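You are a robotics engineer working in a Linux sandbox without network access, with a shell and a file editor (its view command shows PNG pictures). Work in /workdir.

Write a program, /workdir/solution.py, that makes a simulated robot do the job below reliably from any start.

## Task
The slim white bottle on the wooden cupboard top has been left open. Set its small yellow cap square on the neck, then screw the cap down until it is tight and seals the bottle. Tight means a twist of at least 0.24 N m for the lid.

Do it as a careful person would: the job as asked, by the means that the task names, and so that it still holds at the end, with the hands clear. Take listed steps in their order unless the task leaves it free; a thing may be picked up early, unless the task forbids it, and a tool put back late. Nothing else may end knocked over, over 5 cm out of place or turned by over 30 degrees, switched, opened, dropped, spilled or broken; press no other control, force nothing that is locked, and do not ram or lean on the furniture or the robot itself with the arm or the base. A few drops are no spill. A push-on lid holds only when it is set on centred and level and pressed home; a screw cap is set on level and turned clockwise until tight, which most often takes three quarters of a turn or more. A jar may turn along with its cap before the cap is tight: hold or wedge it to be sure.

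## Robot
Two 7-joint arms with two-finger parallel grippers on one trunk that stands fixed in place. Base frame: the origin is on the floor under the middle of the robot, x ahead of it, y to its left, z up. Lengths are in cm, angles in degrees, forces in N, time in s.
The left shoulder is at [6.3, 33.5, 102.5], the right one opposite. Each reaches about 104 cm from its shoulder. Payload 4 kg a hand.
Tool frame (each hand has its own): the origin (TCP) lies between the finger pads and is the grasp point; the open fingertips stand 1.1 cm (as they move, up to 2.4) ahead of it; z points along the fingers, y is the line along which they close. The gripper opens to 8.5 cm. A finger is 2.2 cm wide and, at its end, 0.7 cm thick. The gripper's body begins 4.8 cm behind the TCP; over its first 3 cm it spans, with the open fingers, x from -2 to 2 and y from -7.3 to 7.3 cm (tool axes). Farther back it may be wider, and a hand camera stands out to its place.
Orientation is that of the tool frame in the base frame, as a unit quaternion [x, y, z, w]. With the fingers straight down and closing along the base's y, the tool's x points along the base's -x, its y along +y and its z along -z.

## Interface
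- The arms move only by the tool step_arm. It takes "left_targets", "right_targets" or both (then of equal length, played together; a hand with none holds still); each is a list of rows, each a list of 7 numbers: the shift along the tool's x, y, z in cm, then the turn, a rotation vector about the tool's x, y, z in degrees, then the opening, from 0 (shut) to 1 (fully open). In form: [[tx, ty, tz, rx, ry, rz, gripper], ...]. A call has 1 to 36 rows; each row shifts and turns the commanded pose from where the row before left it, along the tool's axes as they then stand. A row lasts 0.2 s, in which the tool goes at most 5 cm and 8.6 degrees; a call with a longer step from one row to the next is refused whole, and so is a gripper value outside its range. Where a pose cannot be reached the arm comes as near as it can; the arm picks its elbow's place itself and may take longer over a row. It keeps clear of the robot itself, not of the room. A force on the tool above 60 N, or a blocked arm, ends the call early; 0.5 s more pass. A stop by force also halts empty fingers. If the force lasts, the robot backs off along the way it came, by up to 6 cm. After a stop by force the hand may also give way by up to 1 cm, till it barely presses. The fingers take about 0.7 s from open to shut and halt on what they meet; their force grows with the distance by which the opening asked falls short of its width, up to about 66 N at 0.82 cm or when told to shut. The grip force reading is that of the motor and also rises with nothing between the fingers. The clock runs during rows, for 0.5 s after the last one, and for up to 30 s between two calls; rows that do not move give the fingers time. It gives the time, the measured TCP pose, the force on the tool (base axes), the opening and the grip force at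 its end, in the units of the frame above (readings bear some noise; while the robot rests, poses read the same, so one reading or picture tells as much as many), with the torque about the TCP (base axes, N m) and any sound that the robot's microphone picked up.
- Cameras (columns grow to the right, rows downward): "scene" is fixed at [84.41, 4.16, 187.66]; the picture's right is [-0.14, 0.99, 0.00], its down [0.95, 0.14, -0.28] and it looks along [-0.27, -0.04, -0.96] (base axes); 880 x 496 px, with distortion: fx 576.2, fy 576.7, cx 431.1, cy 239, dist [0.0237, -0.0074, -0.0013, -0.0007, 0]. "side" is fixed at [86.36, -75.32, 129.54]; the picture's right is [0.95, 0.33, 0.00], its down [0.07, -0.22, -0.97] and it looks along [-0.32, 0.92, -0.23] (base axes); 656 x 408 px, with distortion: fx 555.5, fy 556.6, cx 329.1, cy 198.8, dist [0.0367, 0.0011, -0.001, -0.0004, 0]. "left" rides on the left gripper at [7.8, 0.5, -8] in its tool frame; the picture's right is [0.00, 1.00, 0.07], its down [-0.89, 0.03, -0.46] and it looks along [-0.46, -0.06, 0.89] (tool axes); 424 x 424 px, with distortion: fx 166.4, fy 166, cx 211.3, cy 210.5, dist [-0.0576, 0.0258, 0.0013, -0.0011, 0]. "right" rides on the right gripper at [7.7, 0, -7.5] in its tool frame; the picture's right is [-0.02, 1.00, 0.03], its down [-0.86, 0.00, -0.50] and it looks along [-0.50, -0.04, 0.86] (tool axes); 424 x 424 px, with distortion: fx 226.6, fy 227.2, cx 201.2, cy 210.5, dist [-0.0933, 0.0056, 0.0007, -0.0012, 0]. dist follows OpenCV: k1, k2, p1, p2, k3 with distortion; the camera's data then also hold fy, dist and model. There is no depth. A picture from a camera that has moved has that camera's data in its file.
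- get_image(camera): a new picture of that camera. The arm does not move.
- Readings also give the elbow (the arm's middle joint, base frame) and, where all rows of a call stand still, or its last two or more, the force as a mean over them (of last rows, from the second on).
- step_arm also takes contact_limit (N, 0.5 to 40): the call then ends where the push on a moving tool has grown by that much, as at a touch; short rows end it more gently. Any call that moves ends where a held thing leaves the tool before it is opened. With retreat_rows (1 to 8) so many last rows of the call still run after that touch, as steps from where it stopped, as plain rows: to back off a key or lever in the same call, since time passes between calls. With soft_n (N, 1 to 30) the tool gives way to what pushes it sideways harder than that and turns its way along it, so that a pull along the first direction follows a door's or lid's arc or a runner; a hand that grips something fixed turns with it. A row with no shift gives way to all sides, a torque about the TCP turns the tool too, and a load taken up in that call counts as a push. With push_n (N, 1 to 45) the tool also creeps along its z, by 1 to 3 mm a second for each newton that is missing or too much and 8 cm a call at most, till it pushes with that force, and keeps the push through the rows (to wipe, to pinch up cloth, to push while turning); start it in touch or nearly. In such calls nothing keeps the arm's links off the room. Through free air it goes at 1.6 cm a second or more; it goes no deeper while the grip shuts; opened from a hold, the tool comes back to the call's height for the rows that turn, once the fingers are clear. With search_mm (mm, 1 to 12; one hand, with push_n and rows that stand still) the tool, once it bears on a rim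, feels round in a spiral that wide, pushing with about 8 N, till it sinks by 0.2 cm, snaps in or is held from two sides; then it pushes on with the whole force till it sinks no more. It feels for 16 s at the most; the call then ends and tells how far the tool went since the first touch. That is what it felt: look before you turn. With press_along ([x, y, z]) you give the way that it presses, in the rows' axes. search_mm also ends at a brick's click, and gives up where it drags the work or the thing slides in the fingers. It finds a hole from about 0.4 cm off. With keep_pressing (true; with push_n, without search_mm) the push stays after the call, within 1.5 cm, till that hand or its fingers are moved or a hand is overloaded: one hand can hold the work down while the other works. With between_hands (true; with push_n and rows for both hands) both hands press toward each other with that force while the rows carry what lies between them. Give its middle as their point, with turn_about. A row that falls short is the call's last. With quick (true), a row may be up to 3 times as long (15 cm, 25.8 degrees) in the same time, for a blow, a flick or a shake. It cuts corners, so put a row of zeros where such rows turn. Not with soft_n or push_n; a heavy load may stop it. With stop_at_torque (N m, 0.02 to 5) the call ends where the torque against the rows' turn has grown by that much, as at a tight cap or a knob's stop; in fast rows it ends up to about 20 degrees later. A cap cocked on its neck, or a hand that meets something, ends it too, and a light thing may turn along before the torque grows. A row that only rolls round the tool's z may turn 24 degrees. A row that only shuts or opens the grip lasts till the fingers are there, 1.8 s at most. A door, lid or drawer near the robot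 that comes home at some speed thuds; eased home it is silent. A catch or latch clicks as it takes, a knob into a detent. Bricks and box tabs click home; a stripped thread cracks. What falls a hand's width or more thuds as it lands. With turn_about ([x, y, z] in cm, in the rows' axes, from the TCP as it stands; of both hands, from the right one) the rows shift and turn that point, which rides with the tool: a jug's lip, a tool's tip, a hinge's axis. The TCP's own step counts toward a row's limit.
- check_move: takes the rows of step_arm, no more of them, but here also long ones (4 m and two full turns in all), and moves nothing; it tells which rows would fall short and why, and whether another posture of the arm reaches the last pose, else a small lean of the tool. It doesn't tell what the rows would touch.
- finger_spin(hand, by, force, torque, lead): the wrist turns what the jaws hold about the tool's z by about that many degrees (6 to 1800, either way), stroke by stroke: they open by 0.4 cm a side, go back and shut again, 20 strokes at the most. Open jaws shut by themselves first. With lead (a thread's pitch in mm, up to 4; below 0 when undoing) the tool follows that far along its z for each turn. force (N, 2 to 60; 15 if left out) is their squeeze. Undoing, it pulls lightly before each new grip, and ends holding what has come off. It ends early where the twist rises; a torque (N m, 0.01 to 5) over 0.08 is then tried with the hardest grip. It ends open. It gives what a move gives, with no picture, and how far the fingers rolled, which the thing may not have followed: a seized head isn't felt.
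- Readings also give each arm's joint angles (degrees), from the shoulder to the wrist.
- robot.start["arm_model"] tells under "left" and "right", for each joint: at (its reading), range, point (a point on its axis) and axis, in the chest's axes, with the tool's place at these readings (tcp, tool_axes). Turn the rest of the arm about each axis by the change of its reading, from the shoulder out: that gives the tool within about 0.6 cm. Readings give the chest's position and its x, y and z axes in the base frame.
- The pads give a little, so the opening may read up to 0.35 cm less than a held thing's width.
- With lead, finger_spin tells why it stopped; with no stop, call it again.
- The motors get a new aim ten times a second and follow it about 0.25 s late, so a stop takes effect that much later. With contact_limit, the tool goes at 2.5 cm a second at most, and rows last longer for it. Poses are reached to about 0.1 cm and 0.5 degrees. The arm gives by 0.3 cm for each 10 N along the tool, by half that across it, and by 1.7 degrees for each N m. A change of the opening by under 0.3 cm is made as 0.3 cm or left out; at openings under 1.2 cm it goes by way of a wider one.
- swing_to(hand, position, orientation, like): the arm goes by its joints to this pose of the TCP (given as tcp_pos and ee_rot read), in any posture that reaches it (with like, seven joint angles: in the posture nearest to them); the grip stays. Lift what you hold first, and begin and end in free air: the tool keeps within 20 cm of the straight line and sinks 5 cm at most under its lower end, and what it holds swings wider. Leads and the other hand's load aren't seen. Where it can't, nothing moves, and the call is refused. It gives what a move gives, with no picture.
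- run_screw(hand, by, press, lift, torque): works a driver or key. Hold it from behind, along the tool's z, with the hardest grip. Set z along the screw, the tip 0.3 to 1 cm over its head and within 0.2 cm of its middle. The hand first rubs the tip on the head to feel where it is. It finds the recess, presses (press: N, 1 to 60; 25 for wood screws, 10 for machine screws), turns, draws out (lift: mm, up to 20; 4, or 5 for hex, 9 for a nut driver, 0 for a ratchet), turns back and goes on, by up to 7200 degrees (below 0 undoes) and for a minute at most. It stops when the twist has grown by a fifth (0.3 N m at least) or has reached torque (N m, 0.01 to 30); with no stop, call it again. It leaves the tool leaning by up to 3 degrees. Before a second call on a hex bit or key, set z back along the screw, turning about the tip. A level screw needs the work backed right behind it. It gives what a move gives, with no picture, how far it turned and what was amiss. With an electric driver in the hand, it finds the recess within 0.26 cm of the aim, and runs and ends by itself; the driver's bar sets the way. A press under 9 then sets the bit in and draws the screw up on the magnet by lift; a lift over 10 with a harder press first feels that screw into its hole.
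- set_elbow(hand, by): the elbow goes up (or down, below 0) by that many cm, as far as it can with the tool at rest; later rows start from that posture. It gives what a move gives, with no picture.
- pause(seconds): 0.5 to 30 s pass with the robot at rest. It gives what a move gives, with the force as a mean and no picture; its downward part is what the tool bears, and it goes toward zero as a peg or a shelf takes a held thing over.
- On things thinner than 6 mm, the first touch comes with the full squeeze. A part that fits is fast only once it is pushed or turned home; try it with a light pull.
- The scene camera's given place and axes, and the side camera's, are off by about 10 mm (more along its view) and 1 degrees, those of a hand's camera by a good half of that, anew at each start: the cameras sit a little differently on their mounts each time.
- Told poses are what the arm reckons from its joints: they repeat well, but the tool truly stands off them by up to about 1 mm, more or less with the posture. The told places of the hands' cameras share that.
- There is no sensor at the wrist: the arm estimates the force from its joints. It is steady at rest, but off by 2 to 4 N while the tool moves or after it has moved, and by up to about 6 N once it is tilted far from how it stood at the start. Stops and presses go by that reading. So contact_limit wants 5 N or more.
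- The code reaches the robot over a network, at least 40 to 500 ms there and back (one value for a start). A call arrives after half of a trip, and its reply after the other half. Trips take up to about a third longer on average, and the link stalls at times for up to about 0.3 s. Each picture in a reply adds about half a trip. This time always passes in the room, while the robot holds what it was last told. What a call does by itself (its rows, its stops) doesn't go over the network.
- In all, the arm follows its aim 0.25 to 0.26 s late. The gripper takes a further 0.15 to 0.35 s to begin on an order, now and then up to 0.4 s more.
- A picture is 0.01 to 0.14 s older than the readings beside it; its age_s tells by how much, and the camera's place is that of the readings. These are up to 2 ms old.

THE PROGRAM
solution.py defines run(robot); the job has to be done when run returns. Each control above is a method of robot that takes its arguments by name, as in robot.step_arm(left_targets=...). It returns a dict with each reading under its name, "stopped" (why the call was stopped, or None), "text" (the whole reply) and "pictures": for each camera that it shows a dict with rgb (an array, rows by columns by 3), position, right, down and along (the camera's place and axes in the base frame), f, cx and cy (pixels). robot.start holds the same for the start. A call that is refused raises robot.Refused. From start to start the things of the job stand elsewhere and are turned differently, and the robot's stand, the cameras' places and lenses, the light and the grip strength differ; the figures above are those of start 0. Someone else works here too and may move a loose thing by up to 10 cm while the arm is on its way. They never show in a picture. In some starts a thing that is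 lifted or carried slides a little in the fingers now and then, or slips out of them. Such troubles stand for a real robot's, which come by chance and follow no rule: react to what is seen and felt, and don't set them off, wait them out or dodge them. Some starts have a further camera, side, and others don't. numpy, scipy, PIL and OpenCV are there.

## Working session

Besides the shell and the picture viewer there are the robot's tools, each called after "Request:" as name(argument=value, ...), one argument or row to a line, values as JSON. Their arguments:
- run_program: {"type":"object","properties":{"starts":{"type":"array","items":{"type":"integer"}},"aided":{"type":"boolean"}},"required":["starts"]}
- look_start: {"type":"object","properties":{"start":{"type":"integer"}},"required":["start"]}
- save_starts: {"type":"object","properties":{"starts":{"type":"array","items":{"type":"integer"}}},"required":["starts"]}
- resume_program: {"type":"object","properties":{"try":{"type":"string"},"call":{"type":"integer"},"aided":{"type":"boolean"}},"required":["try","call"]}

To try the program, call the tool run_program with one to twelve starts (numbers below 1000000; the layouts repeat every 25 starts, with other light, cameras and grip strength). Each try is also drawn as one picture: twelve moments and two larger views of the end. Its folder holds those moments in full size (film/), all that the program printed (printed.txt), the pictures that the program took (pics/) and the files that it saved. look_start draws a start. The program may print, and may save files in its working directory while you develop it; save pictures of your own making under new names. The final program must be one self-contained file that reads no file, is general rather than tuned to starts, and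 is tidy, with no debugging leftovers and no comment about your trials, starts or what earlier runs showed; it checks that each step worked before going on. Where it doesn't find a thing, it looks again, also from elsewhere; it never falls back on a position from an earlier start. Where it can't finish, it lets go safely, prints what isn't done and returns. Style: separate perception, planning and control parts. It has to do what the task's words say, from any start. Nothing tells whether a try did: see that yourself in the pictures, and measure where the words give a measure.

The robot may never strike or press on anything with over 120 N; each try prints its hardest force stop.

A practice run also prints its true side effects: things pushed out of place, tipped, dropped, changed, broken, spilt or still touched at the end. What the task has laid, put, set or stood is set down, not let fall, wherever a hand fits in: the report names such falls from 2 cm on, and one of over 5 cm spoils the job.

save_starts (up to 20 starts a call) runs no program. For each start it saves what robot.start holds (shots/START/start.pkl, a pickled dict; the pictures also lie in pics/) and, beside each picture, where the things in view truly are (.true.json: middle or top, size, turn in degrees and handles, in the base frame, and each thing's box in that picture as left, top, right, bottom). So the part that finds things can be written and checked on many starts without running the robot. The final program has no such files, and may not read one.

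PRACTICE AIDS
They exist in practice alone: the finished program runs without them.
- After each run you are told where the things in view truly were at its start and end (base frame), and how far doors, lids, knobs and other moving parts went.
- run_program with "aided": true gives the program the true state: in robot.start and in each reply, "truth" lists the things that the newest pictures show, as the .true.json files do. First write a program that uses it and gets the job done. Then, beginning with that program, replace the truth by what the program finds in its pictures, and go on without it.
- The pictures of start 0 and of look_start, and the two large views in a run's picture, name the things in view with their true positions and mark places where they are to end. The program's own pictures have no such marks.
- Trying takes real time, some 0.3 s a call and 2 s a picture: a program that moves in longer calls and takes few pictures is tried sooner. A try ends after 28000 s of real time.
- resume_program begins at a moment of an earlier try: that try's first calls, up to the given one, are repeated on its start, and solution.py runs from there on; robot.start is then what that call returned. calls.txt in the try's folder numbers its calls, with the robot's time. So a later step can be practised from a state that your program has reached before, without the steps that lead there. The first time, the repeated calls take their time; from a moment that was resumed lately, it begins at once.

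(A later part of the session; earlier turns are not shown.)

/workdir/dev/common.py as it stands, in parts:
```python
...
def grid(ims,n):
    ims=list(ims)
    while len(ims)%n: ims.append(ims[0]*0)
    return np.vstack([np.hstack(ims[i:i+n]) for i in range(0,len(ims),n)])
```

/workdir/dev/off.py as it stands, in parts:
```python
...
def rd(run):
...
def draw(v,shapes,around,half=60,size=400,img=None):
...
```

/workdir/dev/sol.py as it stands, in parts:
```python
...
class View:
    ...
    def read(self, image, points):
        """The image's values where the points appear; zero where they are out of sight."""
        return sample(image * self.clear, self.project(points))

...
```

Request:
run_program(
  starts=[9,10,11,12,13,14,15,16,17,18,20,22],
  aided=true,
)

```text
start 9: the program ran to its end; ended at 218 s after 123 calls; force stops 0; side effects: none; picture: runs/015_start9/film.png
truly, at the start (base frame, cm): micellar water bottle middle [83.5, -11.7, 96.7], turned 134.0 degrees; teaspoon middle [58.5, -36.4, 90.7], turned -151.0 degrees; mug middle [56.6, -51.0, 94.8], turned -92.0 degrees; lid middle [72.2, -15.4, 90.9], turned 55.0 degrees
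truly, at the end (base frame, cm): micellar water bottle middle [83.7, -11.8, 96.7], turned 127.0 degrees; scent diffuser mist key middle [83.1, 25.3, 93.7], slid to -0.0 (shut 0.0, open 0.2); scent diffuser lid middle [91.5, 27.4, 102.8], turned to -0.0 degrees (shut 0.0, open 80.0); lid middle [83.7, -11.8, 102.8], turned 149.0 degrees; scent diffuser middle [89.8, 27.6, 95.2], turned -96.0 degrees
truly, parts that move: scent diffuser mist key slides from 0 (shut) to 2 (open) mm: -0 at the start, -0 to -0 on the way, -0 at the end; scent diffuser lid turns from 0 (shut) to 80 (open) degrees: -0 at the start, -0 to -0 on the way, -0 at the end
The cap is tight: 0.78 N m after 273 degrees.

start 10: the program ran to its end; ended at 264 s after 179 calls; force stops 0; side effects: none; picture: runs/015_start10/film.png
truly, at the start (base frame, cm): micellar water bottle middle [77.8, 10.6, 97.4], turned -45.0 degrees; teaspoon middle [56.9, -28.3, 91.4], turned -162.0 degrees
truly, at the end (base frame, cm): 
truly, parts that move: scent diffuser mist key slides from 0 (shut) to 2 (open) mm: -0 at the start, -0 to -0 on the way, -0 at the end; scent diffuser lid turns from 0 (shut) to 80 (open) degrees: -0 at the start, -0 to -0 on the way, -0 at the end; kettle lid turns from 0 (shut) to 82 (open) degrees: -0 at the start, -0 to -0 on the way, -0 at the end
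Trying again: stopped in row 22 (right hand): the held thing left the tool; the commanded pose is now the measured one
CHEAT find_cap [77.39 -2.23 91.85] [71.1 -1.6 91.6]
CHEAT find_cap [77.43 -2.17 91.85] [71.1 -1.6 91.6]
CHEAT find_cap [77.42 -2.15 91.85] [71.1 -1.6 91.6]
CHEAT find_cap [77.37 -2.06 91.85] [71.1 -1.6 91.6]
CHEAT find_cap [77.24 -2.06 91.82] [71.1 -1.6 91.6]
Trying again: the cap is not between the fingers
CHEAT find_cap [77.4  -2.19 91.82] [71.1 -1.6 91.6]
CHEAT find_cap [77.41 -2.17 91.82] [71.1 -1.6 91.6]
CHEAT find_cap [77.43 -2.1  91.82] [71.1 -1.6 91.6]
CHEAT find_cap [77.42 -2.07 91.82] [71.1 -1.6 91.6]
CHEAT find_cap None [71.1 -1.6 91.6]
Trying again: the cap is not between the fingers
CHEAT find_cap [77.38 -2.26 91.82] [71.1 -1.6 91.6]
CHEAT find_cap [77.4  -2.18 91.82] [71.1 -1.6 91.6]
CHEAT find_cap [77.45 -2.13 91.82] [71.1 -1.6 91.6]
CHEAT find_cap [77.43 -2.06 91.82] [71.1 -1.6 91.6]
CHEAT find_cap None [71.1 -1.6 91.6]
Trying again: the cap is not between the fingers
CHEAT find_cap [77.38 -2.22 91.82] [71.1 -1.6 91.6]
CHEAT find_cap [77.44 -2.17 91.82] [71.1 -1.6 91.6]
CHEAT find_cap [77.41 -2.1  91.82] [71.1 -1.6 91.6]
CHEAT find_cap [77.42 -2.06 91.82] [71.1 -1.6 91.6]
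CHEAT find_cap None [71.1 -1.6 91.6]
Trying again: the cap is not between the fingers
CHEAT find_cap [77.41 -2.21 91.82] [71.1 -1.6 91.6]
CHEAT find_cap [77.46 -2.16 91.82] [71.1 -1.6 91.6]
CHEAT find_cap [77.41 -2.13 91.82] [71.1 -1.6 91.6]
CHEAT find_cap [77.43 -2.06 91.82] [71.1 -1.6 91.6]
CHEAT find_cap None [71.1 -1.6 91.6]
Not done: set the cap on the neck, screw the cap tight, put the bottle back (the cap is not between the fingers).

start 11: the program ran to its end; ended at 304 s after 172 calls; force stops 0; side effects: none; picture: runs/015_start11/film.png
truly, at the start (base frame, cm): micellar water bottle middle [87.5, -18.7, 97.5], turned 22.0 degrees; air conditioner control warmer key middle [20.3, 46.7, 127.9], slid to -0.0 (shut 0.0, open 0.2); air conditioner control cooler key middle [16.7, 46.8, 127.9], slid to -0.0 (shut 0.0, open 0.2)
truly, at the end (base frame, cm): micellar water bottle middle [87.0, -18.1, 97.5], turned -26.0 degrees; scent diffuser mist key middle [87.3, 21.1, 94.6], slid to -0.0 (shut 0.0, open 0.2); scent diffuser lid middle [95.6, 23.6, 103.7], turned to -0.0 degrees (shut 0.0, open 80.0); lid middle [96.1, 6.4, 98.3], turned -64.0 degrees; lid middle [94.8, 0.7, 98.3], turned -48.0 degrees; scent diffuser middle [93.9, 23.7, 96.1], turned -93.0 degrees; oil dropper bottle middle [96.1, 6.4, 94.9], turned -64.0 degrees; oil dropper bottle middle [94.8, 0.7, 94.9], turned -48.0 degrees; lid middle [87.0, -18.1, 103.6], turned 124.0 degrees
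truly, parts that move: air conditioner control warmer key slides from 0 (shut) to 2 (open) mm: -0 at the start, -0 to -0 on the way, -0 at the end; air conditioner control cooler key slides from 0 (shut) to 2 (open) mm: -0 at the start, -0 to -0 on the way, -0 at the end; scent diffuser mist key slides from 0 (shut) to 2 (open) mm: -0 at the start, -0 to -0 on the way, -0 at the end; scent diffuser lid turns from 0 (shut) to 80 (open) degrees: -0 at the start, -0 to -0 on the way, -0 at the end
The cap is tight: 0.61 N m after 327 degrees.

start 12: the program ran to its end; ended at 259 s after 161 calls; force stops 0; side effects: none; picture: runs/015_start12/film.png
truly, at the start (base frame, cm): micellar water bottle middle [73.5, -3.8, 96.9], turned 40.0 degrees; teaspoon middle [63.5, -36.7, 91.0], turned 166.0 degrees
truly, at the end (base frame, cm): micellar water bottle middle [73.6, -3.8, 96.9], turned 33.0 degrees; lid middle [73.6, -3.8, 103.0], turned -152.0 degrees; scent diffuser mist key middle [86.9, 22.8, 94.0], slid to -0.0 (shut 0.0, open 0.2); scent diffuser lid middle [95.2, 25.5, 103.1], turned to -0.0 degrees (shut 0.0, open 80.0); scent diffuser middle [93.4, 25.6, 95.5], turned -92.0 degrees; lid middle [103.9, 8.1, 97.7], turned -69.0 degrees
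truly, parts that move: scent diffuser mist key slides from 0 (shut) to 2 (open) mm: -0 at the start, -0 to -0 on the way, -0 at the end; scent diffuser lid turns from 0 (shut) to 80 (open) degrees: -0 at the start, -0 to -0 on the way, -0 at the end
The cap is tight: 0.81 N m after 273 degrees.

start 13: the program ran to its end; ended at 298 s after 144 calls; force stops 0; side effects: none; picture: runs/015_start13/film.png
truly, at the start (base frame, cm): micellar water bottle middle [92.3, 4.5, 97.9], turned 141.0 degrees; teaspoon middle [61.1, -27.3, 92.0], turned 174.0 degrees; mug middle [65.8, -36.6, 96.0], turned -107.0 degrees; air conditioner control warmer key middle [10.2, 56.2, 128.3], slid to -0.0 (shut 0.0, open 0.2); lid middle [67.9, -0.4, 92.2], turned 129.0 degrees
truly, at the end (base frame, cm): micellar water bottle middle [92.4, 4.4, 97.9], turned 139.0 degrees; lid middle [92.4, 4.4, 104.0], turned -132.0 degrees; scent diffuser mist key middle [78.4, 34.1, 95.0], slid to -0.0 (shut 0.0, open 0.2); scent diffuser lid middle [86.6, 37.1, 104.1], turned to -0.0 degrees (shut 0.0, open 80.0); scent diffuser middle [84.8, 37.1, 96.5], turned -90.0 degrees; teaspoon middle [61.1, -27.3, 92.0], turned 174.0 degrees; lid middle [102.6, 14.4, 98.7], turned -120.0 degrees; mug middle [65.8, -36.6, 96.0], turned -107.0 degrees; lid middle [103.3, 21.0, 98.7], turned -59.0 degrees; oil dropper bottle middle [102.6, 14.4, 95.3], turned -120.0 degrees; camomile box middle [97.4, 18.8, 146.3], turned -93.0 degrees
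truly, parts that move: air conditioner control warmer key slides from 0 (shut) to 2 (open) mm: -0 at the start, -0 to -0 on the way, -0 at the end; scent diffuser mist key slides from 0 (shut) to 2 (open) mm: -0 at the start, -0 to -0 on the way, -0 at the end; scent diffuser lid turns from 0 (shut) to 80 (open) degrees: -0 at the start, -0 to -0 on the way, -0 at the end
CHEAT fit_bottle None [92.3   4.5  91.25]
The cap is tight: 0.70 N m after 273 degrees.

start 14: the program ran to its end; ended at 195 s after 124 calls; force stops 0; side effects: none; picture: runs/015_start14/film.png
truly, at the start (base frame, cm): micellar water bottle middle [68.2, -1.0, 98.0], turned 8.0 degrees; teaspoon middle [54.1, -35.3, 92.1], turned -174.0 degrees; lid middle [70.3, -8.4, 92.3], turned 54.0 degrees; air conditioner control warmer key middle [17.2, 53.4, 128.4], slid to -0.0 (shut 0.0, open 0.2); mug middle [54.4, -50.5, 96.1], turned -75.0 degrees
truly, at the end (base frame, cm): micellar water bottle middle [68.2, -1.0, 98.0], turned -1.0 degrees; lid middle [68.2, -1.0, 104.1], turned 139.0 degrees; lid middle [76.1, 10.7, 98.8], turned -120.0 degrees; lid middle [77.8, 5.2, 98.8], turned -125.0 degrees; oil dropper bottle middle [76.1, 10.7, 95.4], turned -120.0 degrees; oil dropper bottle middle [77.8, 5.2, 95.4], turned -125.0 degrees; scent diffuser mist key middle [82.7, 24.1, 95.1], slid to -0.0 (shut 0.0, open 0.2); scent diffuser lid middle [91.1, 26.2, 104.2], turned to -0.0 degrees (shut 0.0, open 80.0); scent diffuser middle [89.4, 26.4, 96.6], turned -96.0 degrees; teaspoon middle [54.1, -35.3, 92.1], turned -174.0 degrees
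truly, parts that move: air conditioner control warmer key slides from 0 (shut) to 2 (open) mm: -0 at the start, -0 to -0 on the way, -0 at the end; scent diffuser mist key slides from 0 (shut) to 2 (open) mm: -0 at the start, -0 to -0 on the way, -0 at the end; scent diffuser lid turns from 0 (shut) to 80 (open) degrees: -0 at the start, -0 to -0 on the way, -0 at the end
The cap is tight: 0.56 N m after 275 degrees.

start 15: the program ran to its end; ended at 224 s after 127 calls; force stops 0; side effects: none; picture: runs/015_start15/film.png
truly, at the start (base frame, cm): micellar water bottle middle [84.3, 4.1, 98.4], turned 20.0 degrees; teaspoon middle [66.4, -18.1, 92.5], turned 157.0 degrees; mug middle [66.6, -38.1, 96.5], turned -54.0 degrees
truly, at the end (base frame, cm): micellar water bottle middle [84.4, 4.0, 98.4], turned 14.0 degrees; lid middle [84.4, 4.0, 104.5], turned 162.0 degrees; scent diffuser mist key middle [73.8, 43.3, 95.5], slid to -0.0 (shut 0.0, open 0.2); teaspoon middle [66.4, -18.1, 92.5], turned 157.0 degrees; scent diffuser lid middle [81.6, 47.2, 104.6], turned to -0.0 degrees (shut 0.0, open 80.0); mint tea box middle [96.2, 18.6, 144.3], turned 2.0 degrees; scent diffuser middle [79.8, 47.0, 97.0], turned -83.0 degrees; lid middle [101.2, 26.3, 99.2], turned -111.0 degrees; mug middle [66.6, -38.1, 96.5], turned -54.0 degrees; lid middle [99.8, 33.0, 99.2], turned -68.0 degrees
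truly, parts that move: scent diffuser mist key slides from 0 (shut) to 2 (open) mm: -0 at the start, -0 to -0 on the way, -0 at the end; scent diffuser lid turns from 0 (shut) to 80 (open) degrees: -0 at the start, -0 to -0 on the way, -0 at the end; kettle lid turns from 0 (shut) to 82 (open) degrees: -0 at the start, -0 to -0 on the way, -0 at the end
CHEAT find_cap None [75.3  4.8 92.7]
The cap is tight: 0.62 N m after 276 degrees.

start 16: the program ran to its end; ended at 272 s after 172 calls; force stops 0; side effects: none; picture: runs/015_start16/film.png
truly, at the start (base frame, cm): micellar water bottle middle [78.2, 10.4, 97.2], turned 29.0 degrees; teaspoon middle [67.8, -22.3, 91.3], turned -165.0 degrees; mug middle [62.0, -34.8, 95.3], turned -146.0 degrees
truly, at the end (base frame, cm): micellar water bottle middle [78.4, 10.2, 97.2], turned 12.0 degrees; lid middle [78.4, 10.2, 103.3], turned -139.0 degrees; lid middle [93.5, 12.9, 98.0], turned -49.0 degrees; lid middle [93.8, 19.5, 98.0], turned -103.0 degrees; scent diffuser mist key middle [77.5, 38.5, 94.3], slid to -0.0 (shut 0.0, open 0.2); oil dropper bottle middle [93.5, 12.9, 94.6], turned -49.0 degrees; scent diffuser lid middle [85.4, 42.2, 103.4], turned to -0.0 degrees (shut 0.0, open 80.0); oil dropper bottle middle [93.8, 19.5, 94.6], turned -103.0 degrees; teaspoon middle [67.8, -22.3, 91.3], turned -165.0 degrees; scent diffuser middle [83.6, 42.1, 95.8], turned -85.0 degrees; mug middle [62.0, -34.8, 95.3], turned -146.0 degrees
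truly, parts that move: scent diffuser mist key slides from 0 (shut) to 2 (open) mm: -0 at the start, -0 to -0 on the way, -0 at the end; scent diffuser lid turns from 0 (shut) to 80 (open) degrees: -0 at the start, -0 to -0 on the way, -0 at the end; kettle lid turns from 0 (shut) to 82 (open) degrees: -0 at the start, -0 to -0 on the way, -0 at the end; kettle switch turns from 0 (shut) to 14 (open) degrees: 0 at the start, 0 to 0 on the way, 0 at the end
CHEAT find_cap None [75.8  2.5 91.5]
CHEAT find_cap None [75.8  2.5 91.5]
The cap is tight: 0.64 N m after 332 degrees.

start 17: the program ran to its end; ended at 238 s after 164 calls; force stops 0; side effects: none; picture: runs/015_start17/film.png
truly, at the start (base frame, cm): micellar water bottle middle [81.1, 9.2, 97.6], turned -48.0 degrees; teaspoon middle [57.8, -28.1, 91.7], turned 133.0 degrees; mug middle [54.2, -39.4, 95.7], turned -63.0 degrees; lid middle [63.9, -5.0, 91.9], turned 102.0 degrees
truly, at the end (base frame, cm): micellar water bottle middle [81.2, 9.3, 97.6], turned -48.0 degrees; lid middle [81.2, 9.3, 103.7], turned -163.0 degrees; scent diffuser mist key middle [77.7, 34.0, 94.7], slid to -0.0 (shut 0.0, open 0.2); scent diffuser lid middle [85.9, 37.0, 103.8], turned to -0.0 degrees (shut 0.0, open 80.0); scent diffuser middle [84.1, 37.0, 96.2], turned -90.0 degrees; teaspoon middle [57.8, -28.1, 91.7], turned 133.0 degrees; lid middle [100.8, 14.0, 98.4], turned -65.0 degrees; mug middle [54.2, -39.4, 95.7], turned -63.0 degrees; lid middle [102.1, 19.5, 98.4], turned -80.0 degrees; oil dropper bottle middle [100.8, 14.0, 95.0], turned -65.0 degrees; camomile box middle [96.7, 18.7, 146.0], turned -93.0 degrees; mint tea box middle [97.0, 6.9, 146.0], turned -95.0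 degrees; scent diffuser plug middle [104.6, 28.0, 102.5], turned -90.0 degrees; oil dropper bottle middle [102.1, 19.5, 95.0], turned -80.0 degrees
truly, parts that move: scent diffuser mist key slides from 0 (shut) to 2 (open) mm: -0 at the start, -0 to -0 on the way, -0 at the end; scent diffuser lid turns from 0 (shut) to 80 (open) degrees: -0 at the start, -0 to -0 on the way, -0 at the end; kettle lid turns from 0 (shut) to 82 (open) degrees: -0 at the start, -0 to -0 on the way, -0 at the end
The cap is tight: 0.58 N m after 291 degrees.

start 18: the program ran to its end; ended at 765 s after 526 calls; force stops 0; side effects: none; picture: runs/015_start18/film.png
truly, at the start (base frame, cm): micellar water bottle middle [54.3, 6.0, 97.6], turned 16.0 degrees; teaspoon middle [65.7, -29.8, 91.7], turned 176.0 degrees; air conditioner control warmer key middle [14.4, 53.0, 128.0], slid to -0.0 (shut 0.0, open 0.2); mug middle [63.5, -39.7, 95.7], turned -102.0 degrees
truly, at the end (base frame, cm): micellar water bottle middle [59.2, 0.0, 97.6], turned 20.0 degrees; lid middle [59.2, 0.0, 103.7], turned -177.0 degrees; lid middle [89.6, 9.2, 98.4], turned -87.0 degrees; lid middle [90.0, 14.8, 98.4], turned -80.0 degrees; scent diffuser mist key middle [81.8, 28.6, 94.7], slid to -0.0 (shut 0.0, open 0.2); scent diffuser lid middle [90.1, 31.3, 103.8], turned to -0.0 degrees (shut 0.0, open 80.0); oil dropper bottle middle [89.6, 9.2, 95.0], turned -87.0 degrees; oil dropper bottle middle [90.0, 14.8, 95.0], turned -80.0 degrees; scent diffuser middle [88.3, 31.4, 96.2], turned -92.0 degrees; teaspoon middle [65.7, -29.8, 91.7], turned 176.0 degrees; mug middle [63.5, -39.7, 95.7], turned -102.0 degrees
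truly, parts that move: air conditioner control warmer key slides from 0 (shut) to 2 (open) mm: -0 at the start, -0 to -0 on the way, -0 at the end; scent diffuser mist key slides from 0 (shut) to 2 (open) mm: -0 at the start, -0 to -0 on the way, -0 at the end; scent diffuser lid turns from 0 (shut) to 80 (open) degrees: -0 at the start, -0 to -0 on the way, -0 at the end
Not done: screw the cap tight, put the bottle back (the cap turns without getting tight).

start 20: the program ran to its end; ended at 234 s after 127 calls; force stops 0; side effects: none; picture: runs/015_start20/film.png
truly, at the start (base frame, cm): micellar water bottle middle [59.5, 5.4, 98.1], turned -90.0 degrees; teaspoon middle [58.8, -27.2, 92.2], turned -176.0 degrees; lid middle [69.2, 4.6, 92.4], turned 148.0 degrees; mug middle [64.4, -37.1, 96.2], turned -89.0 degrees
truly, at the end (base frame, cm): micellar water bottle middle [59.6, 5.3, 98.1], turned -94.0 degrees; lid middle [59.6, 5.3, 104.2], turned -140.0 degrees; lid middle [89.0, 21.4, 98.9], turned -116.0 degrees; lid middle [86.9, 26.5, 98.9], turned -90.0 degrees; oil dropper bottle middle [89.0, 21.4, 95.5], turned -116.0 degrees; oil dropper bottle middle [86.9, 26.5, 95.5], turned -90.0 degrees; scent diffuser mist key middle [75.9, 39.7, 95.2], slid to -0.0 (shut 0.0, open 0.2); scent diffuser lid middle [83.8, 43.4, 104.3], turned to -0.0 degrees (shut 0.0, open 80.0); teaspoon middle [58.8, -27.2, 92.2], turned -176.0 degrees; scent diffuser middle [82.1, 43.2, 96.7], turned -85.0 degrees; mug middle [64.4, -37.1, 96.2], turned -89.0 degrees; mint tea box middle [97.4, 14.3, 146.5], turned -90.0 degrees
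truly, parts that move: scent diffuser mist key slides from 0 (shut) to 2 (open) mm: -0 at the start, -0 to -0 on the way, -0 at the end; scent diffuser lid turns from 0 (shut) to 80 (open) degrees: -0 at the start, -0 to -0 on the way, -0 at the end; kettle lid turns from 0 (shut) to 82 (open) degrees: -0 at the start, -0 to -0 on the way, -0 at the end
The cap is tight: 0.60 N m after 275 degrees.

start 22: the program ran to its end; ended at 246 s after 167 calls; force stops 0; side effects: none; picture: runs/015_start22/film.png
truly, at the start (base frame, cm): micellar water bottle middle [68.0, 2.8, 97.2], turned 152.0 degrees; teaspoon middle [55.6, -33.3, 91.2], turned -160.0 degrees; mug middle [51.4, -45.6, 95.3], turned -143.0 degrees; lid middle [67.1, -7.0, 91.4], turned 32.0 degrees
truly, at the end (base frame, cm): micellar water bottle middle [68.1, 2.8, 97.2], turned 151.0 degrees; lid middle [68.1, 2.8, 103.3], turned 118.0 degrees; lid middle [80.1, 13.7, 98.0], turned -64.0 degrees; lid middle [79.3, 7.3, 98.0], turned -111.0 degrees; oil dropper bottle middle [80.1, 13.7, 94.5], turned -64.0 degrees; oil dropper bottle middle [79.3, 7.3, 94.5], turned -111.0 degrees; scent diffuser mist key middle [81.1, 27.1, 94.2], slid to -0.0 (shut 0.0, open 0.2); scent diffuser lid middle [89.5, 29.5, 103.3], turned to -0.0 degrees (shut 0.0, open 80.0); scent diffuser middle [87.8, 29.6, 95.7], turned -94.0 degrees; teaspoon middle [55.6, -33.3, 91.2], turned -160.0 degrees
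truly, parts that move: scent diffuser mist key slides from 0 (shut) to 2 (open) mm: -0 at the start, -0 to -0 on the way, -0 at the end; scent diffuser lid turns from 0 (shut) to 80 (open) degrees: -0 at the start, -0 to -0 on the way, -0 at the end; kettle lid turns from 0 (shut) to 82 (open) degrees: -0 at the start, -0 to -0 on the way, -0 at the end
The cap is tight: 0.84 N m after 273 degrees.
```

```bash
cd /workdir; cat > dev/lg.sh <<'E'
#!/bin/bash
# lg.sh RUN FROM N : compact log
grep -v 'fit_outline\|>> sight' /workdir/runs/$1/log.txt | sed -n "/$2/,\$p" | sed -e 's/ q67 \[[^]]*\] ey [-0-9.]*//' -e "s/[][,']//g" -e 's/stopped in row/STOP/; s/the force on the tool changed.*/force/; s/ 0.[0-9]s$//; s/(right hand)://; s/(left hand)://' | awk '/= twist/{printf " tw %s",$3; next} {printf "\n%s",$0}' | head -$3 | cut -c1-150
E
chmod +x dev/lg.sh; dev/lg.sh 015_start10 '= take_cap' 22; echo; echo ======18; dev/lg.sh 015_start18 '>> regrip' 9;  dev/lg.sh 015_start18 '>> screw_cap' 40
```

```text
  = take_cap (0.03 0.06 2.   -0.34  0.   -0.94)
>> seat_cap
 #56 R 82.7 63.25 -3.21 113.82 F 1.1 0.4 1.2 w 2.28 0.0 heard: thud STOP 22  the held thing left the tool; the commanded pose is now the measured one
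  ! seat_cap Setback(STOP 22  the held thing left the tool; the commanded pose is now the measured one)
>> clear_right_hand
>> unwind
 #57 R 84.2 63.24 -3.18 113.81 F 1.1 0.1 0.8 w 4.4 0.0
 #58 R 85.0 62.79 -3.28 115.03 F 1.0 -0.5 0.6 w 4.4 0.0
 #59 R 87.5 50.09 -11.99 127.93 F 1.1 -0.4 -0.5 w 4.4 0.0
  ! close_bottle Setback(STOP 22  the held thing left the tool; the commanded pose is now the measured one)
>> close_bottle
>> seek_cap
 #60 R 88.4 49.95 -12.05 128.0 F 0.1 -0.3 0.3 w 4.4 0.1
 #62 shot 16 right
  = find_cap 77.39 -2.23 91.85
  ERR find_cap  6.29 -0.63  0.25
  = plan_stand 77.75 10.53 90.56
>> stand_bottle_at
>> take_cap
 #63 R 91.9 49.96 -12.05 127.99 F 0.0 -0.1 0.4 w 5.2 0.1
 #64 R 94.3 62.84 -3.17 114.89 F 0.4 -0.7 1.6 w 5.2 0.1

======18

>> regrip_bottle
 #42 L 71.6 59.04 0.05 98.45 F -0.6 0.0 -1.4 w 8.47 0.0
 #44 shot 12 left (mic 59.2 -0.1 97.6 21.0 0) (lid 77.5 -11.2 91.9 101.0 0)
  = fit_bottle 59.1   0.03 90.99
  ERR fit_bottle -0.1   0.13  0.04
>> grip_bottle
 #45 L 74.4 59.11 0.02 98.26 F -0.5 0.1 -2.5 w 8.47 0.0
 #46 L 75.5 59.15 0.04 98.54 F -0.5 -0.3 -3.5 w 8.47 0.1

>> screw_cap
 #78 R 131.0 59.28 0.03 105.95 F -1.2 1.2 -1.2 w 4.45 0.1
>> inspect_cap
 #80 shot 19 left (mic 59.2 -0.1 97.6 22.0 0) (lid 59.2 -0.1 104.0 95.0 0)
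 #82 shot 20 right (mic 59.2 -0.1 97.6 22.0 0) (lid 59.2 -0.1 104.0 95.0 0)
  = measure_cap ( 59.28  -0.01 104.04  0.02 -0.    1.  )
 #83 R 135.8 59.28 0.04 106.0 F 0.7 0.1 -1.6 w 4.48 0.0
 #84 R 136.9 59.33 -0.08 105.8 F -0.8 0.4 -0.2 w 4.45 0.0
 #85 R 137.9 59.25 0.03 106.03 F -0.4 0.4 -0.1 w 4.48 0.0 tw -0.10
 #87 R 141.3 59.26 0.0 106.03 F 0.5 -1.1 -1.6 w 2.74 19.8
 #88 R 144.5 59.23 -0.04 105.98 F -0.2 0.2 6.4 w 2.74 20.1 tw -0.12
 #90 R 149.1 59.23 -0.04 105.95 F -1.2 -1.2 5.7 w 2.74 20.7 tw -0.16
 #92 R 153.6 59.2 -0.06 105.91 F -2.5 -1.3 6.8 w 2.74 19.8 tw -0.13
 #94 R 158.1 59.18 -0.05 105.88 F -1.7 -2.1 5.9 w 2.74 19.8 tw -0.12
 #96 R 162.6 59.17 -0.02 105.84 F -2.4 -0.1 5.9 w 2.74 20.3 tw -0.10
 #98 R 167.1 59.17 -0.0 105.81 F -2.6 -0.9 5.6 w 2.74 19.9 tw -0.20
 #100 R 171.5 59.16 -0.0 105.77 F -2.6 -0.6 6.5 w 2.74 19.8 tw -0.21
 #102 R 176.0 59.17 0.01 105.74 F -1.9 -0.5 7.4 w 2.74 20.2 tw -0.17
 #104 R 180.5 59.19 0.01 105.69 F -0.1 0.3 -0.6 w 2.74 19.7 STOP 11  the torque grew by the amount asked; the commanded pose is now the measured one t
 #106 R 182.8 59.2 0.01 105.69 F -0.4 0.1 -0.5 w 2.74 19.9 tw 0.15
 #108 R 185.1 59.2 0.01 105.69 F 0.2 0.6 -1.3 w 2.74 20.2 tw 0.14
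 #110 R 187.4 59.21 0.01 105.69 F 0.0 0.5 -1.0 w 2.74 20.0 tw 0.17
 #112 R 189.8 59.21 0.01 105.69 F 0.4 0.6 0.1 w 2.74 19.7 tw 0.17
 #114 R 192.1 59.21 0.01 105.69 F -0.5 0.7 -1.2 w 2.74 19.5 tw 0.19
 #116 R 194.4 59.21 0.02 105.69 F -0.6 0.0 -0.4 w 2.74 19.6 tw 0.21
 #118 R 196.8 59.21 0.02 105.69 F -0.2 0.5 -1.3 w 2.74 20.2 tw 0.26
 #120 R 199.1 59.21 0.03 105.69 F 0.4 1.6 -1.4 w 2.74 20.1 tw 0.30
 #122 R 201.4 59.21 0.04 105.69 F 0.0 0.3 -1.7 w 2.74 19.7 tw 0.32
 #124 R 203.6 59.21 0.04 105.69 F 0.8 0.7 -1.7 w 2.74 19.6 tw 0.33
 #126 R 208.2 59.27 0.06 105.57 F -0.1 0.5 5.4 w 2.77 20.2 tw 0.22
 #128 R 210.5 59.26 0.06 105.56 F -0.7 -0.4 5.4 w 2.77 20.7 tw 0.28
 #130 R 212.8 59.22 0.05 105.55 F 1.9 1.3 4.5 w 2.77 20.9 tw 0.27
 #132 R 215.1 59.26 0.05 105.54 F 0.4 -0.2 5.1 w 2.77 20.6 tw 0.30
 #134 R 217.4 59.27 0.06 105.53 F 0.8 0.0 4.5 w 2.77 20.8 tw 0.23
 #136 R 219.7 59.28 0.06 105.52 F 0.2 0.1 5.0 w 2.77 20.6 tw 0.17
 #138 R 222.0 59.26 0.03 105.51 F 0.0 -0.6 5.6 w 2.77 20.7 tw 0.22
 #140 R 224.6 59.26 0.04 105.5 F -0.2 0.8 5.6 w 2.77 20.6 tw 0.13
 #142 R 227.0 59.25 0.01 105.5 F 1.5 1.5 4.6 w 2.74 20.4 tw 0.14
 #144 R 229.3 59.26 0.02 105.48 F -0.5 1.4 2.6 w 2.74 20.4 tw 0.13
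```

```bash
cd /workdir; echo ======11; dev/lg.sh 015_start11 '>> regrip' 11;  dev/lg.sh 015_start11 '>> screw_cap' 52; for r in runs/01[345]*; do echo; echo -n $r; grep -A4 '>> grip_bottle' $r/log.txt | grep -o 'w 4.[0-9]* [0-9.]*' | tr '\n' ' '; done
```

```text
======11

>> regrip_bottle
 #40 L 80.1 63.5 -9.12 98.43 F 2.3 2.2 0.9 w 8.53 0.1
 #42 shot 12 left (mic 63.6 -9.2 97.5 12.0 0) (lid 70.7 -20.7 91.8 74.0 0)
  = fit_bottle 63.62 -9.27 90.83
  ERR fit_bottle  0.02 -0.07 -0.02
>> grip_bottle
 #43 L 83.0 63.62 -9.22 98.09 F 2.0 3.4 1.3 w 8.53 0.0
 #44 L 84.0 63.68 -9.26 98.34 F 2.4 1.9 0.2 w 8.53 0.1
 #45 L 86.3 63.65 -9.25 98.35 F 1.9 1.9 0.3 w 4.52 32.4
>> take_cap

>> screw_cap
 #72 R 133.8 63.67 -9.09 106.0 F -0.4 0.5 0.7 w 4.39 0.1
>> inspect_cap
 #74 shot 19 left (mic 63.6 -9.2 97.5 13.0 0) (lid 63.7 -9.2 103.9 72.0 0)
 #76 shot 20 right (mic 63.6 -9.2 97.5 13.0 0) (lid 63.7 -9.2 103.9 72.0 0)
  = measure_cap ( 63.69  -9.15 103.98  0.01 -0.    1.  )
 #77 R 138.6 63.68 -9.16 105.86 F -0.2 0.4 0.5 w 4.39 0.0 tw 0.08
 #79 R 142.2 63.68 -9.13 105.9 F -0.2 0.4 0.5 w 2.73 68.3
 #80 R 145.4 63.69 -9.14 105.86 F -0.9 1.1 5.1 w 2.73 68.0 tw -0.09
 #82 R 151.5 63.67 -9.16 105.83 F -1.4 0.4 6.1 w 2.73 67.7 tw 0.14
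 #84 R 156.0 63.66 -9.16 105.81 F 0.0 -0.5 6.5 w 2.73 68.0 tw 0.00
 #86 R 162.6 63.65 -9.17 105.78 F 0.2 0.1 6.3 w 2.73 68.5 tw 0.20
 #88 R 167.1 63.72 -9.16 105.75 F -0.8 -0.2 5.9 w 2.73 67.1 tw 0.14
 #90 R 171.7 63.72 -9.14 105.72 F -0.9 0.6 6.0 w 2.73 67.8 tw 0.14
 #92 R 176.2 63.68 -9.18 105.68 F -1.0 0.7 5.2 w 2.73 68.3 tw 0.16
 #94 R 180.7 63.63 -9.17 105.64 F -0.6 0.3 5.9 w 2.73 67.2 tw 0.14
 #96 R 185.1 63.63 -9.18 105.63 F 1.0 0.3 0.5 w 2.73 67.8 STOP 9  the torque grew by the amount asked; the commanded pose is now the measured one tw 0
 #98 R 187.4 63.64 -9.16 105.62 F 0.9 -0.4 0.1 w 2.73 67.8 tw 0.29
 #100 R 189.7 63.64 -9.16 105.62 F 1.1 -0.6 0.3 w 2.73 68.0 tw 0.28
 #102 R 192.0 63.64 -9.15 105.62 F 0.2 -0.5 0.1 w 2.73 67.7 tw 0.29
 #104 R 194.3 63.64 -9.15 105.62 F 0.2 -0.4 0.5 w 2.73 68.3 tw 0.29
 #106 R 196.7 63.64 -9.15 105.62 F 0.3 -0.8 0.2 w 2.73 68.3 tw 0.26
 #108 R 199.0 63.64 -9.15 105.62 F 0.0 -1.0 0.4 w 2.73 68.1 tw 0.24
 #110 R 201.3 63.64 -9.15 105.61 F 0.5 -0.7 -0.4 w 2.73 67.9 tw 0.25
 #112 R 203.6 63.64 -9.15 105.61 F 0.2 0.1 0.1 w 2.73 68.0 tw 0.26
 #114 R 205.9 63.63 -9.15 105.61 F 0.1 -0.7 -0.4 w 2.73 67.7 tw 0.42
 #116 R 208.3 63.63 -9.13 105.61 F -0.3 0.0 0.2 w 2.73 67.7 tw 0.65
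 #118 R 213.2 63.61 -9.11 105.61 F -0.9 1.5 6.7 w 2.73 68.5 tw 0.62
 #120 R 215.5 63.61 -9.12 105.62 F -0.1 -0.5 6.4 w 2.73 67.8 tw 0.59
 #122 R 217.8 63.6 -9.14 105.62 F 0.4 0.0 6.9 w 2.73 67.9 tw 0.62
 #124 R 220.2 63.64 -9.11 105.61 F 0.3 -0.5 6.4 w 2.73 67.5 tw 0.60
 #126 R 222.5 63.6 -9.17 105.62 F 0.3 0.0 5.7 w 2.73 68.3 tw 0.55
 #128 R 224.8 63.65 -9.13 105.61 F -1.7 -0.3 5.7 w 2.73 68.0 tw 0.47
 #130 R 227.1 63.64 -9.15 105.61 F -0.8 -0.5 5.4 w 2.73 68.0 tw 0.44
 #132 R 229.4 63.64 -9.17 105.61 F -2.1 0.0 5.3 w 2.73 68.7 tw 0.38
 #134 R 231.8 63.64 -9.14 105.61 F -0.1 0.7 6.2 w 2.73 68.3 tw 0.36
 #136 R 234.1 63.64 -9.18 105.61 F -0.6 0.2 6.3 w 2.73 67.8 tw 0.31
 #138 R 236.4 63.65 -9.14 105.61 F -1.5 0.2 6.5 w 2.73 68.1 tw 0.15
>> unwind
 #140 R 239.9 63.64 -9.15 105.61 F -1.1 -0.6 0.5 w 4.39 0.0
 #141 R 246.3 63.65 -9.17 105.04 F -0.6 -0.1 -0.3 w 4.39 0.1
 #142 R 248.6 63.67 -9.14 105.14 F 0.2 1.2 -0.2 w 2.73 67.5
 #143 R 250.0 63.68 -9.19 105.14 F -0.2 1.1 0.1 w 2.73 67.8 STOP 3  the torque grew by the amount asked; the commanded pose is now the measured one tw
 #145 R 252.3 63.68 -9.19 105.15 F -1.0 0.3 -0.2 w 2.73 67.6 tw 0.15
 #147 R 254.6 63.66 -9.19 105.15 F -0.8 0.0 0.1 w 2.73 67.3 tw 0.38
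 #149 R 256.9 63.65 -9.17 105.15 F -0.1 -0.2 0.0 w 2.73 67.4 tw 0.55
 #151 R 259.2 63.63 -9.15 105.15 F -0.3 -0.4 0.4 w 2.73 67.5 tw 0.64
 #153 R 261.6 63.6 -9.14 105.14 F -0.1 -0.1 -0.1 w 2.73 67.5 tw 0.75
>> unwind
 #155 R 264.5 63.63 -9.17 105.14 F -0.9 -0.2 -0.7 w 4.39 0.0
 #156 R 265.5 63.64 -9.17 105.18 F -1.2 0.0 -0.4 w 4.39 0.0

runs/013_start0w 4.41 14.3 w 4.32 32.6 w 4.35 13.8 w 4.29 33.1 
runs/013_start1w 4.36 15.4 w 4.28 43.1 w 4.36 16.8 w 4.28 44.3 
runs/013_start21w 4.56 27.0 w 4.51 31.6 w 4.51 28.8 
runs/014_start2w 4.57 26.9 w 4.57 24.9 
runs/014_start4w 4.57 17.7 w 4.54 27.8 w 4.54 17.9 w 4.54 26.5 
runs/014_start5w 4.48 19.4 w 4.44 35.7 w 4.48 18.9 w 4.4 35.3 
runs/014_start6w 4.49 15.7 w 4.45 26.7 w 4.49 18.1 w 4.45 26.6 
runs/014_start7w 4.52 28.5 w 4.52 27.1 
runs/014_start8w 4.67 21.4 w 4.67 20.3 
runs/015_start10w 4.44 22.9 
runs/015_start11w 4.52 35.3 w 4.52 32.4 
runs/015_start12w 4.6 40.0 w 4.6 34.2 
runs/015_start13w 4.47 32.2 w 4.47 27.9 
runs/015_start14w 4.67 36.4 w 4.56 29.8 
runs/015_start15w 4.44 30.1 w 4.44 27.0 
runs/015_start16w 4.56 18.0 w 4.51 29.1 w 4.56 18.4 w 4.51 27.7 
runs/015_start17w 4.52 12.9 w 4.48 20.6 w 4.52 12.9 
runs/015_start18w 4.56 13.9 w 4.56 20.0 w 4.52 31.9 w 4.56 12.5 w 4.52 19.3 
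runs/015_start20w 4.4 22.5 w 4.4 22.5 
runs/015_start22w 4.44 14.5 w 4.39 31.6 w 4.44 16.9 w 4.37 28.6 
runs/015_start9w 4.64 16.3 w 4.64 24.3 w 4.64 15.2 w 4.64 31.5 
```

```bash
cd /workdir; cat > dev/rel.py <<'E'
import sys,re,glob
for r in sorted(sum((glob.glob(f'/workdir/runs/{a}*') for a in sys.argv[1:]),[])):
    L=open(r+'/log.txt').read()
    if '>> screw_cap' not in L: continue
    pre,S=L.split('>> screw_cap',1)
    out=[]
    for m in re.finditer(r"shot \d+ right \('mic', \[[^]]*\], ([-\d.]+), \d+\) \('lid', \[[^]]*, ([\d.]+)\], ([-\d.]+)",S):
        out.append((float(m[1]),float(m[3]),float(m[2])))
    g=re.findall(r'R .* w 2.\d+ ([\d.]+)',S); g0=re.findall(r'R .* w 2.\d+ ([\d.]+)',pre); gl=re.findall(r' L .* w (4.\d+ [\d.]+)',pre)
    a,b=out[0],out[-1]
    print(r[-11:],'rel',((a[1]-a[0])-(b[1]-b[0]))%360,'bottle',b[0]-a[0],'dz %.1f'%(b[2]-a[2]),'grip',g0[-1],g[1],'L',gl[-1],'tw',' '.join(re.findall(r'= twist ([-\d.]+)',S)[:24]))
E
python3 dev/rel.py 013 014 015
```

```text
/013_start0 rel 269.0 bottle 0.0 dz -0.3 grip 27.1 38.8 L 4.29 33.1 tw -0.04 -0.13 -0.11 -0.12 -0.02 -0.07 -0.11 0.00 0.04 0.21 0.47 0.72
/013_start1 rel 269.0 bottle -1.0 dz -0.3 grip 43.3 68.0 L 4.28 44.3 tw -0.13 0.01 -0.09 -0.00 -0.02 -0.01 0.03 0.04 0.10 -0.08 0.28 0.20 0.17 0.42 0.68
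013_start21 rel 272.0 bottle -1.0 dz -0.3 grip 33.0 48.4 L 4.51 28.8 tw 0.20 0.12 0.17 0.14 0.22 0.21 0.12 0.10 0.01 0.21 0.26 0.54 0.92
/014_start2 rel 269.0 bottle -1.0 dz -0.3 grip 34.8 48.5 L 4.57 24.9 tw -0.16 -0.21 -0.20 -0.19 -0.19 -0.21 -0.20 -0.21 -0.20 -0.13 0.28 0.56
/014_start4 rel 270.0 bottle -3.0 dz -0.3 grip 22.3 29.3 L 4.54 26.5 tw 0.41 0.39 0.36 0.42 0.38 0.34 0.37 0.32 0.32 0.30 0.30 0.29 0.30 0.29 0.28 0.31 0.31 0.36 0.41 0.30 0.59 0.84 0.97
/014_start5 rel 269.0 bottle -1.0 dz -0.3 grip 23.2 38.2 L 4.4 35.3 tw 0.18 0.23 0.21 0.15 0.28 0.20 0.01 0.02 0.13 0.08 0.08 0.10 0.12 0.09 0.01 0.14 0.07 0.11 0.12 0.01 0.21 0.58 0.91
/014_start6 rel 270.0 bottle -3.0 dz -0.4 grip 25.6 34.2 L 4.45 26.6 tw -0.52 -0.46 -0.54 -0.59 -0.59 -0.63 -0.71 -0.64 -0.62 -0.59 -0.51 -0.35 -0.10 0.20
/014_start7 rel 269.0 bottle -1.0 dz -0.4 grip 36.8 45.2 L 4.52 27.1 tw 0.03 0.09 0.07 0.04 0.08 0.06 0.09 0.05 -0.01 0.16 0.06 0.36 0.70
/014_start8 rel 270.0 bottle -1.0 dz -0.3 grip 19.1 25.5 L 4.67 20.3 tw 0.21 0.21 0.12 0.13 0.17 0.15 0.16 0.21 0.17 0.25 0.28 0.61 0.94
015_start11 rel 269.0 bottle -55.0 dz -0.3 grip 40.8 68.0 L 4.52 32.4 tw 0.08 -0.09 0.14 0.00 0.20 0.14 0.14 0.16 0.14 0.05 0.29 0.28 0.29 0.29 0.26 0.24 0.25 0.26 0.42 0.65 0.62 0.59 0.62 0.60
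015_start12 rel 271.0 bottle -1.0 dz -0.3 grip 42.3 58.4 L 4.6 34.2 tw -0.12 -0.12 -0.04 0.10 0.11 -0.00 -0.12 -0.09 -0.09 -0.15 -0.04 -0.06 -0.10 -0.11 0.05 -0.09 -0.06 0.16 0.12 0.17 0.15 0.15 0.07 0.07
015_start13 rel 270.0 bottle 0.0 dz -0.3 grip 39.7 64.3 L 4.47 27.9 tw 0.28 0.20 0.20 0.20 0.11 0.24 0.07 0.17 0.24 0.26 0.17 0.22 0.23 0.22 0.23 0.18 0.17 0.20 0.15 0.15 0.23 0.49 0.89
015_start14 rel 269.0 bottle -2.0 dz -0.3 grip 32.2 46.0 L 4.56 29.8 tw 0.04 0.09 0.06 -0.07 -0.02 -0.01 -0.08 -0.08 0.03 0.06 -0.01 0.23 0.51 0.56
015_start15 rel 270.0 bottle -4.0 dz -0.3 grip 54.0 74.0 L 4.44 27.0 tw -0.38 -0.32 -0.29 -0.39 -0.32 -0.31 -0.18 -0.35 -0.40 -0.29 -0.34 -0.28 0.10 0.20 0.30
015_start16 rel 270.0 bottle -19.0 dz -0.3 grip 21.3 28.5 L 4.51 27.7 tw -0.07 -0.14 -0.12 -0.11 0.03 -0.01 -0.08 0.02 -0.07 -0.06 -0.09 0.17 0.45 0.40 0.45 0.46 0.40 0.40 0.40 0.35 0.39 0.45 0.47 0.44
015_start17 rel 271.0 bottle -1.0 dz -0.3 grip 17.1 23.5 L 4.45 32.8 tw 0.19 0.24 0.31 0.24 0.29 0.21 0.20 0.34 0.24 0.33 0.40 0.43 0.58 0.70 0.69 0.67 0.57 0.61 0.66 0.69 0.71 0.31 0.52 0.75
015_start18 rel 0.0 bottle 0.0 dz 0.0 grip 19.6 20.1 L 4.48 31.9 tw -0.10 -0.12 -0.16 -0.13 -0.12 -0.10 -0.20 -0.21 -0.17 -0.22 0.15 0.14 0.17 0.17 0.19 0.21 0.26 0.30 0.32 0.33 0.22 0.28 0.27 0.30
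015_start20 rel 270.0 bottle -4.0 dz -0.4 grip 47.5 80.3 L 4.4 22.5 tw 0.10 0.14 0.19 0.13 0.12 0.12 0.20 0.08 0.16 0.09 0.04 0.26 0.55 0.73
015_start22 rel 270.0 bottle -1.0 dz -0.3 grip 22.6 31.7 L 4.37 28.6 tw -0.28 -0.16 -0.14 -0.29 -0.29 -0.23 -0.33 -0.01 -0.06 -0.06 -0.08 -0.14 -0.15 -0.14 -0.10 -0.09 -0.16 -0.09 0.03 -0.05 -0.05 -0.08 -0.01 0.01
/015_start9 rel 270.0 bottle -1.0 dz -0.3 grip 19.6 19.7 L 4.64 31.5 tw -0.11 0.07 0.03 0.17 0.07 -0.05 -0.07 0.01 0.04 0.09 0.10 0.44 0.81
```

```bash
cd /workdir; sed -n '103,106p' runs/015_start18/calls.txt | cut -c1-120; sed -n '95,97p' runs/015_start11/calls.txt | cut -c1-120; cat > solution.py <<'E'
import numpy as np
def run(robot):
    d=dict(robot.start)
    def go(h,rows,**k):
        r=robot.step_arm(**{h+'_targets':rows},**k); d.update(r); return r
    def grip(h,w):
        go(h,[[0]*6+[w/8.5]]*2); print(h,w,d[h+'_grip_width'],d[h+'_gripper_force'])
    def tw():
        d.update(robot.pause(seconds=0.5)); return '%.2f/%.2f'%(d['right_ft_torque'][2],-d['left_ft_torque'][2])
    grip('right',4.4); print(tw())
    for w in (2.05,1.7,1.3,0): grip('right',w)
    for w in (3.5,3.1,0): grip('left',w)
    print(tw()); o=[]
    for i in range(10):
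        go('right',[[0,0,0,0,0,1.5,0]]); o.append(tw())
    print(*o)
    grip('right',4.4); print(tw())
    grip('left',8.5); print(tw())
    go('right',[[0,0,-2,0,0,0,.5]]*4)
E
```

```text
103 177.3 s pause
104 180.5 s step_arm
105 181.8 s pause
106 182.8 s step_arm
95 182.1 s pause
96 185.1 s step_arm
97 186.4 s pause
```

Request:
resume_program(
  try="015_start18",
  call=104,
  aided=true,
)

```text
start 18: the program ran to its end; ended at 226 s after 35 calls; force stops 0; side effects: none; picture: runs/016_start18/film.png
truly, at the start (base frame, cm): micellar water bottle middle [54.3, 6.0, 97.6], turned 16.0 degrees; teaspoon middle [65.7, -29.8, 91.7], turned 176.0 degrees; air conditioner control warmer key middle [14.4, 53.0, 128.0], slid to -0.0 (shut 0.0, open 0.2); mug middle [63.5, -39.7, 95.7], turned -102.0 degrees
truly, at the end (base frame, cm): micellar water bottle middle [59.2, 0.0, 97.6], turned 22.0 degrees; lid middle [59.2, 0.0, 103.7], turned -176.0 degrees; teaspoon middle [65.7, -29.8, 91.7], turned 176.0 degrees; lid middle [89.6, 9.2, 98.4], turned -87.0 degrees; oil dropper bottle middle [89.6, 9.2, 95.0], turned -87.0 degrees; lid middle [90.0, 14.8, 98.4], turned -80.0 degrees; oil dropper bottle middle [90.0, 14.8, 95.0], turned -80.0 degrees; scent diffuser mist key middle [81.8, 28.6, 94.7], slid to -0.0 (shut 0.0, open 0.2); mug middle [63.5, -39.7, 95.7], turned -102.0 degrees; scent diffuser middle [88.3, 31.4, 96.2], turned -92.0 degrees; scent diffuser lid middle [90.1, 31.3, 103.8], turned to -0.0 degrees (shut 0.0, open 80.0)
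truly, parts that move: air conditioner control warmer key slides from 0 (shut) to 2 (open) mm: -0 at the start, -0 to -0 on the way, -0 at the end; scent diffuser mist key slides from 0 (shut) to 2 (open) mm: -0 at the start, -0 to -0 on the way, -0 at the end; scent diffuser lid turns from 0 (shut) to 80 (open) degrees: -0 at the start, -0 to -0 on the way, -0 at the end
right 4.4 4.45 0.0
0.13/-0.42
right 2.05 2.74 20.1
right 1.7 2.74 32.8
right 1.3 2.74 32.4
right 0 2.74 32.9
left 3.5 4.48 32.1
left 3.1 4.48 31.6
left 0 4.48 32.0
0.12/-0.43
0.28/-0.18 0.32/-0.17 0.24/-0.17 0.33/-0.16 0.30/-0.16 0.50/0.01 0.55/0.06 0.60/0.10 0.65/0.15 0.61/0.17
right 4.4 4.45 0.1
0.10/-0.54
left 8.5 8.51 0.1
0.10/-0.54
```

Request:
resume_program(
  try="015_start11",
  call=96,
  aided=true,
)

```text
start 11: the program ran to its end; ended at 231 s after 35 calls; force stops 0; side effects: none; picture: runs/017_start11/film.png
truly, at the start (base frame, cm): micellar water bottle middle [87.5, -18.7, 97.5], turned 22.0 degrees; air conditioner control warmer key middle [20.3, 46.7, 127.9], slid to -0.0 (shut 0.0, open 0.2); air conditioner control cooler key middle [16.7, 46.8, 127.9], slid to -0.0 (shut 0.0, open 0.2)
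truly, at the end (base frame, cm): micellar water bottle middle [63.6, -9.2, 97.5], turned 12.0 degrees; lid middle [63.6, -9.2, 103.6], turned 162.0 degrees; teaspoon middle [65.3, -39.8, 91.6], turned 146.0 degrees; lid middle [94.8, 0.7, 98.3], turned -48.0 degrees; oil dropper bottle middle [94.8, 0.7, 94.9], turned -48.0 degrees; lid middle [96.1, 6.4, 98.3], turned -64.0 degrees; oil dropper bottle middle [96.1, 6.4, 94.9], turned -64.0 degrees; scent diffuser mist key middle [87.3, 21.1, 94.6], slid to -0.0 (shut 0.0, open 0.2); mug middle [59.4, -49.0, 95.6], turned -104.0 degrees; teapot lid middle [90.6, -44.0, 103.8], turned -159.0 degrees; teapot middle [90.9, -43.8, 96.8], turned -159.0 degrees
truly, parts that move: air conditioner control warmer key slides from 0 (shut) to 2 (open) mm: -0 at the start, -0 to -0 on the way, -0 at the end; air conditioner control cooler key slides from 0 (shut) to 2 (open) mm: -0 at the start, -0 to -0 on the way, -0 at the end; scent diffuser mist key slides from 0 (shut) to 2 (open) mm: -0 at the start, -0 to -0 on the way, -0 at the end; scent diffuser lid turns from 0 (shut) to 80 (open) degrees: -0 at the start, -0 to -0 on the way, -0 at the end
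right 4.4 4.39 0.1
0.04/0.23
right 2.05 2.73 67.6
right 1.7 2.73 66.9
right 1.3 2.73 67.7
right 0 2.73 67.4
left 3.5 4.45 63.3
left 3.1 4.45 62.9
left 0 4.45 63.7
0.04/0.23
0.25/0.49 0.28/0.49 0.22/0.52 0.21/0.52 0.18/0.52 0.18/0.52 0.10/0.53 0.07/0.53 0.33/0.77 0.62/1.07
right 4.4 4.39 0.1
-0.12/0.24
left 8.5 8.48 0.1
-0.10/0.24
```

```bash
cd /workdir/dev; cat > t3.py <<'E'
from off import *
V=rd('015_start10')
print([ (i,[t['name'] for t in v.d.get('truth',[])]) for i,v in enumerate(V) if 14<i<19])
ims=[draw(V[i],[],np.array([77.4,-2.1,91.8]),h,330) for i,h in ((16,212),(16,25),(17,30),(18,40),(19,60),(20,212),(14,60),(15,80))]
cv2.imwrite('/tmp/o.png',grid(ims,4))
E
python3 t3.py
```

```text
[(15, ['micellar water bottle', 'lid', 'lid', 'oil dropper bottle', 'lid', 'oil dropper bottle', 'scent diffuser mist key', 'scent diffuser', 'scent diffuser lid', 'teaspoon', 'scent diffuser cord', 'scent diffuser plug', 'teapot', 'teapot lid', 'mug']), (16, []), (17, []), (18, [])]
```

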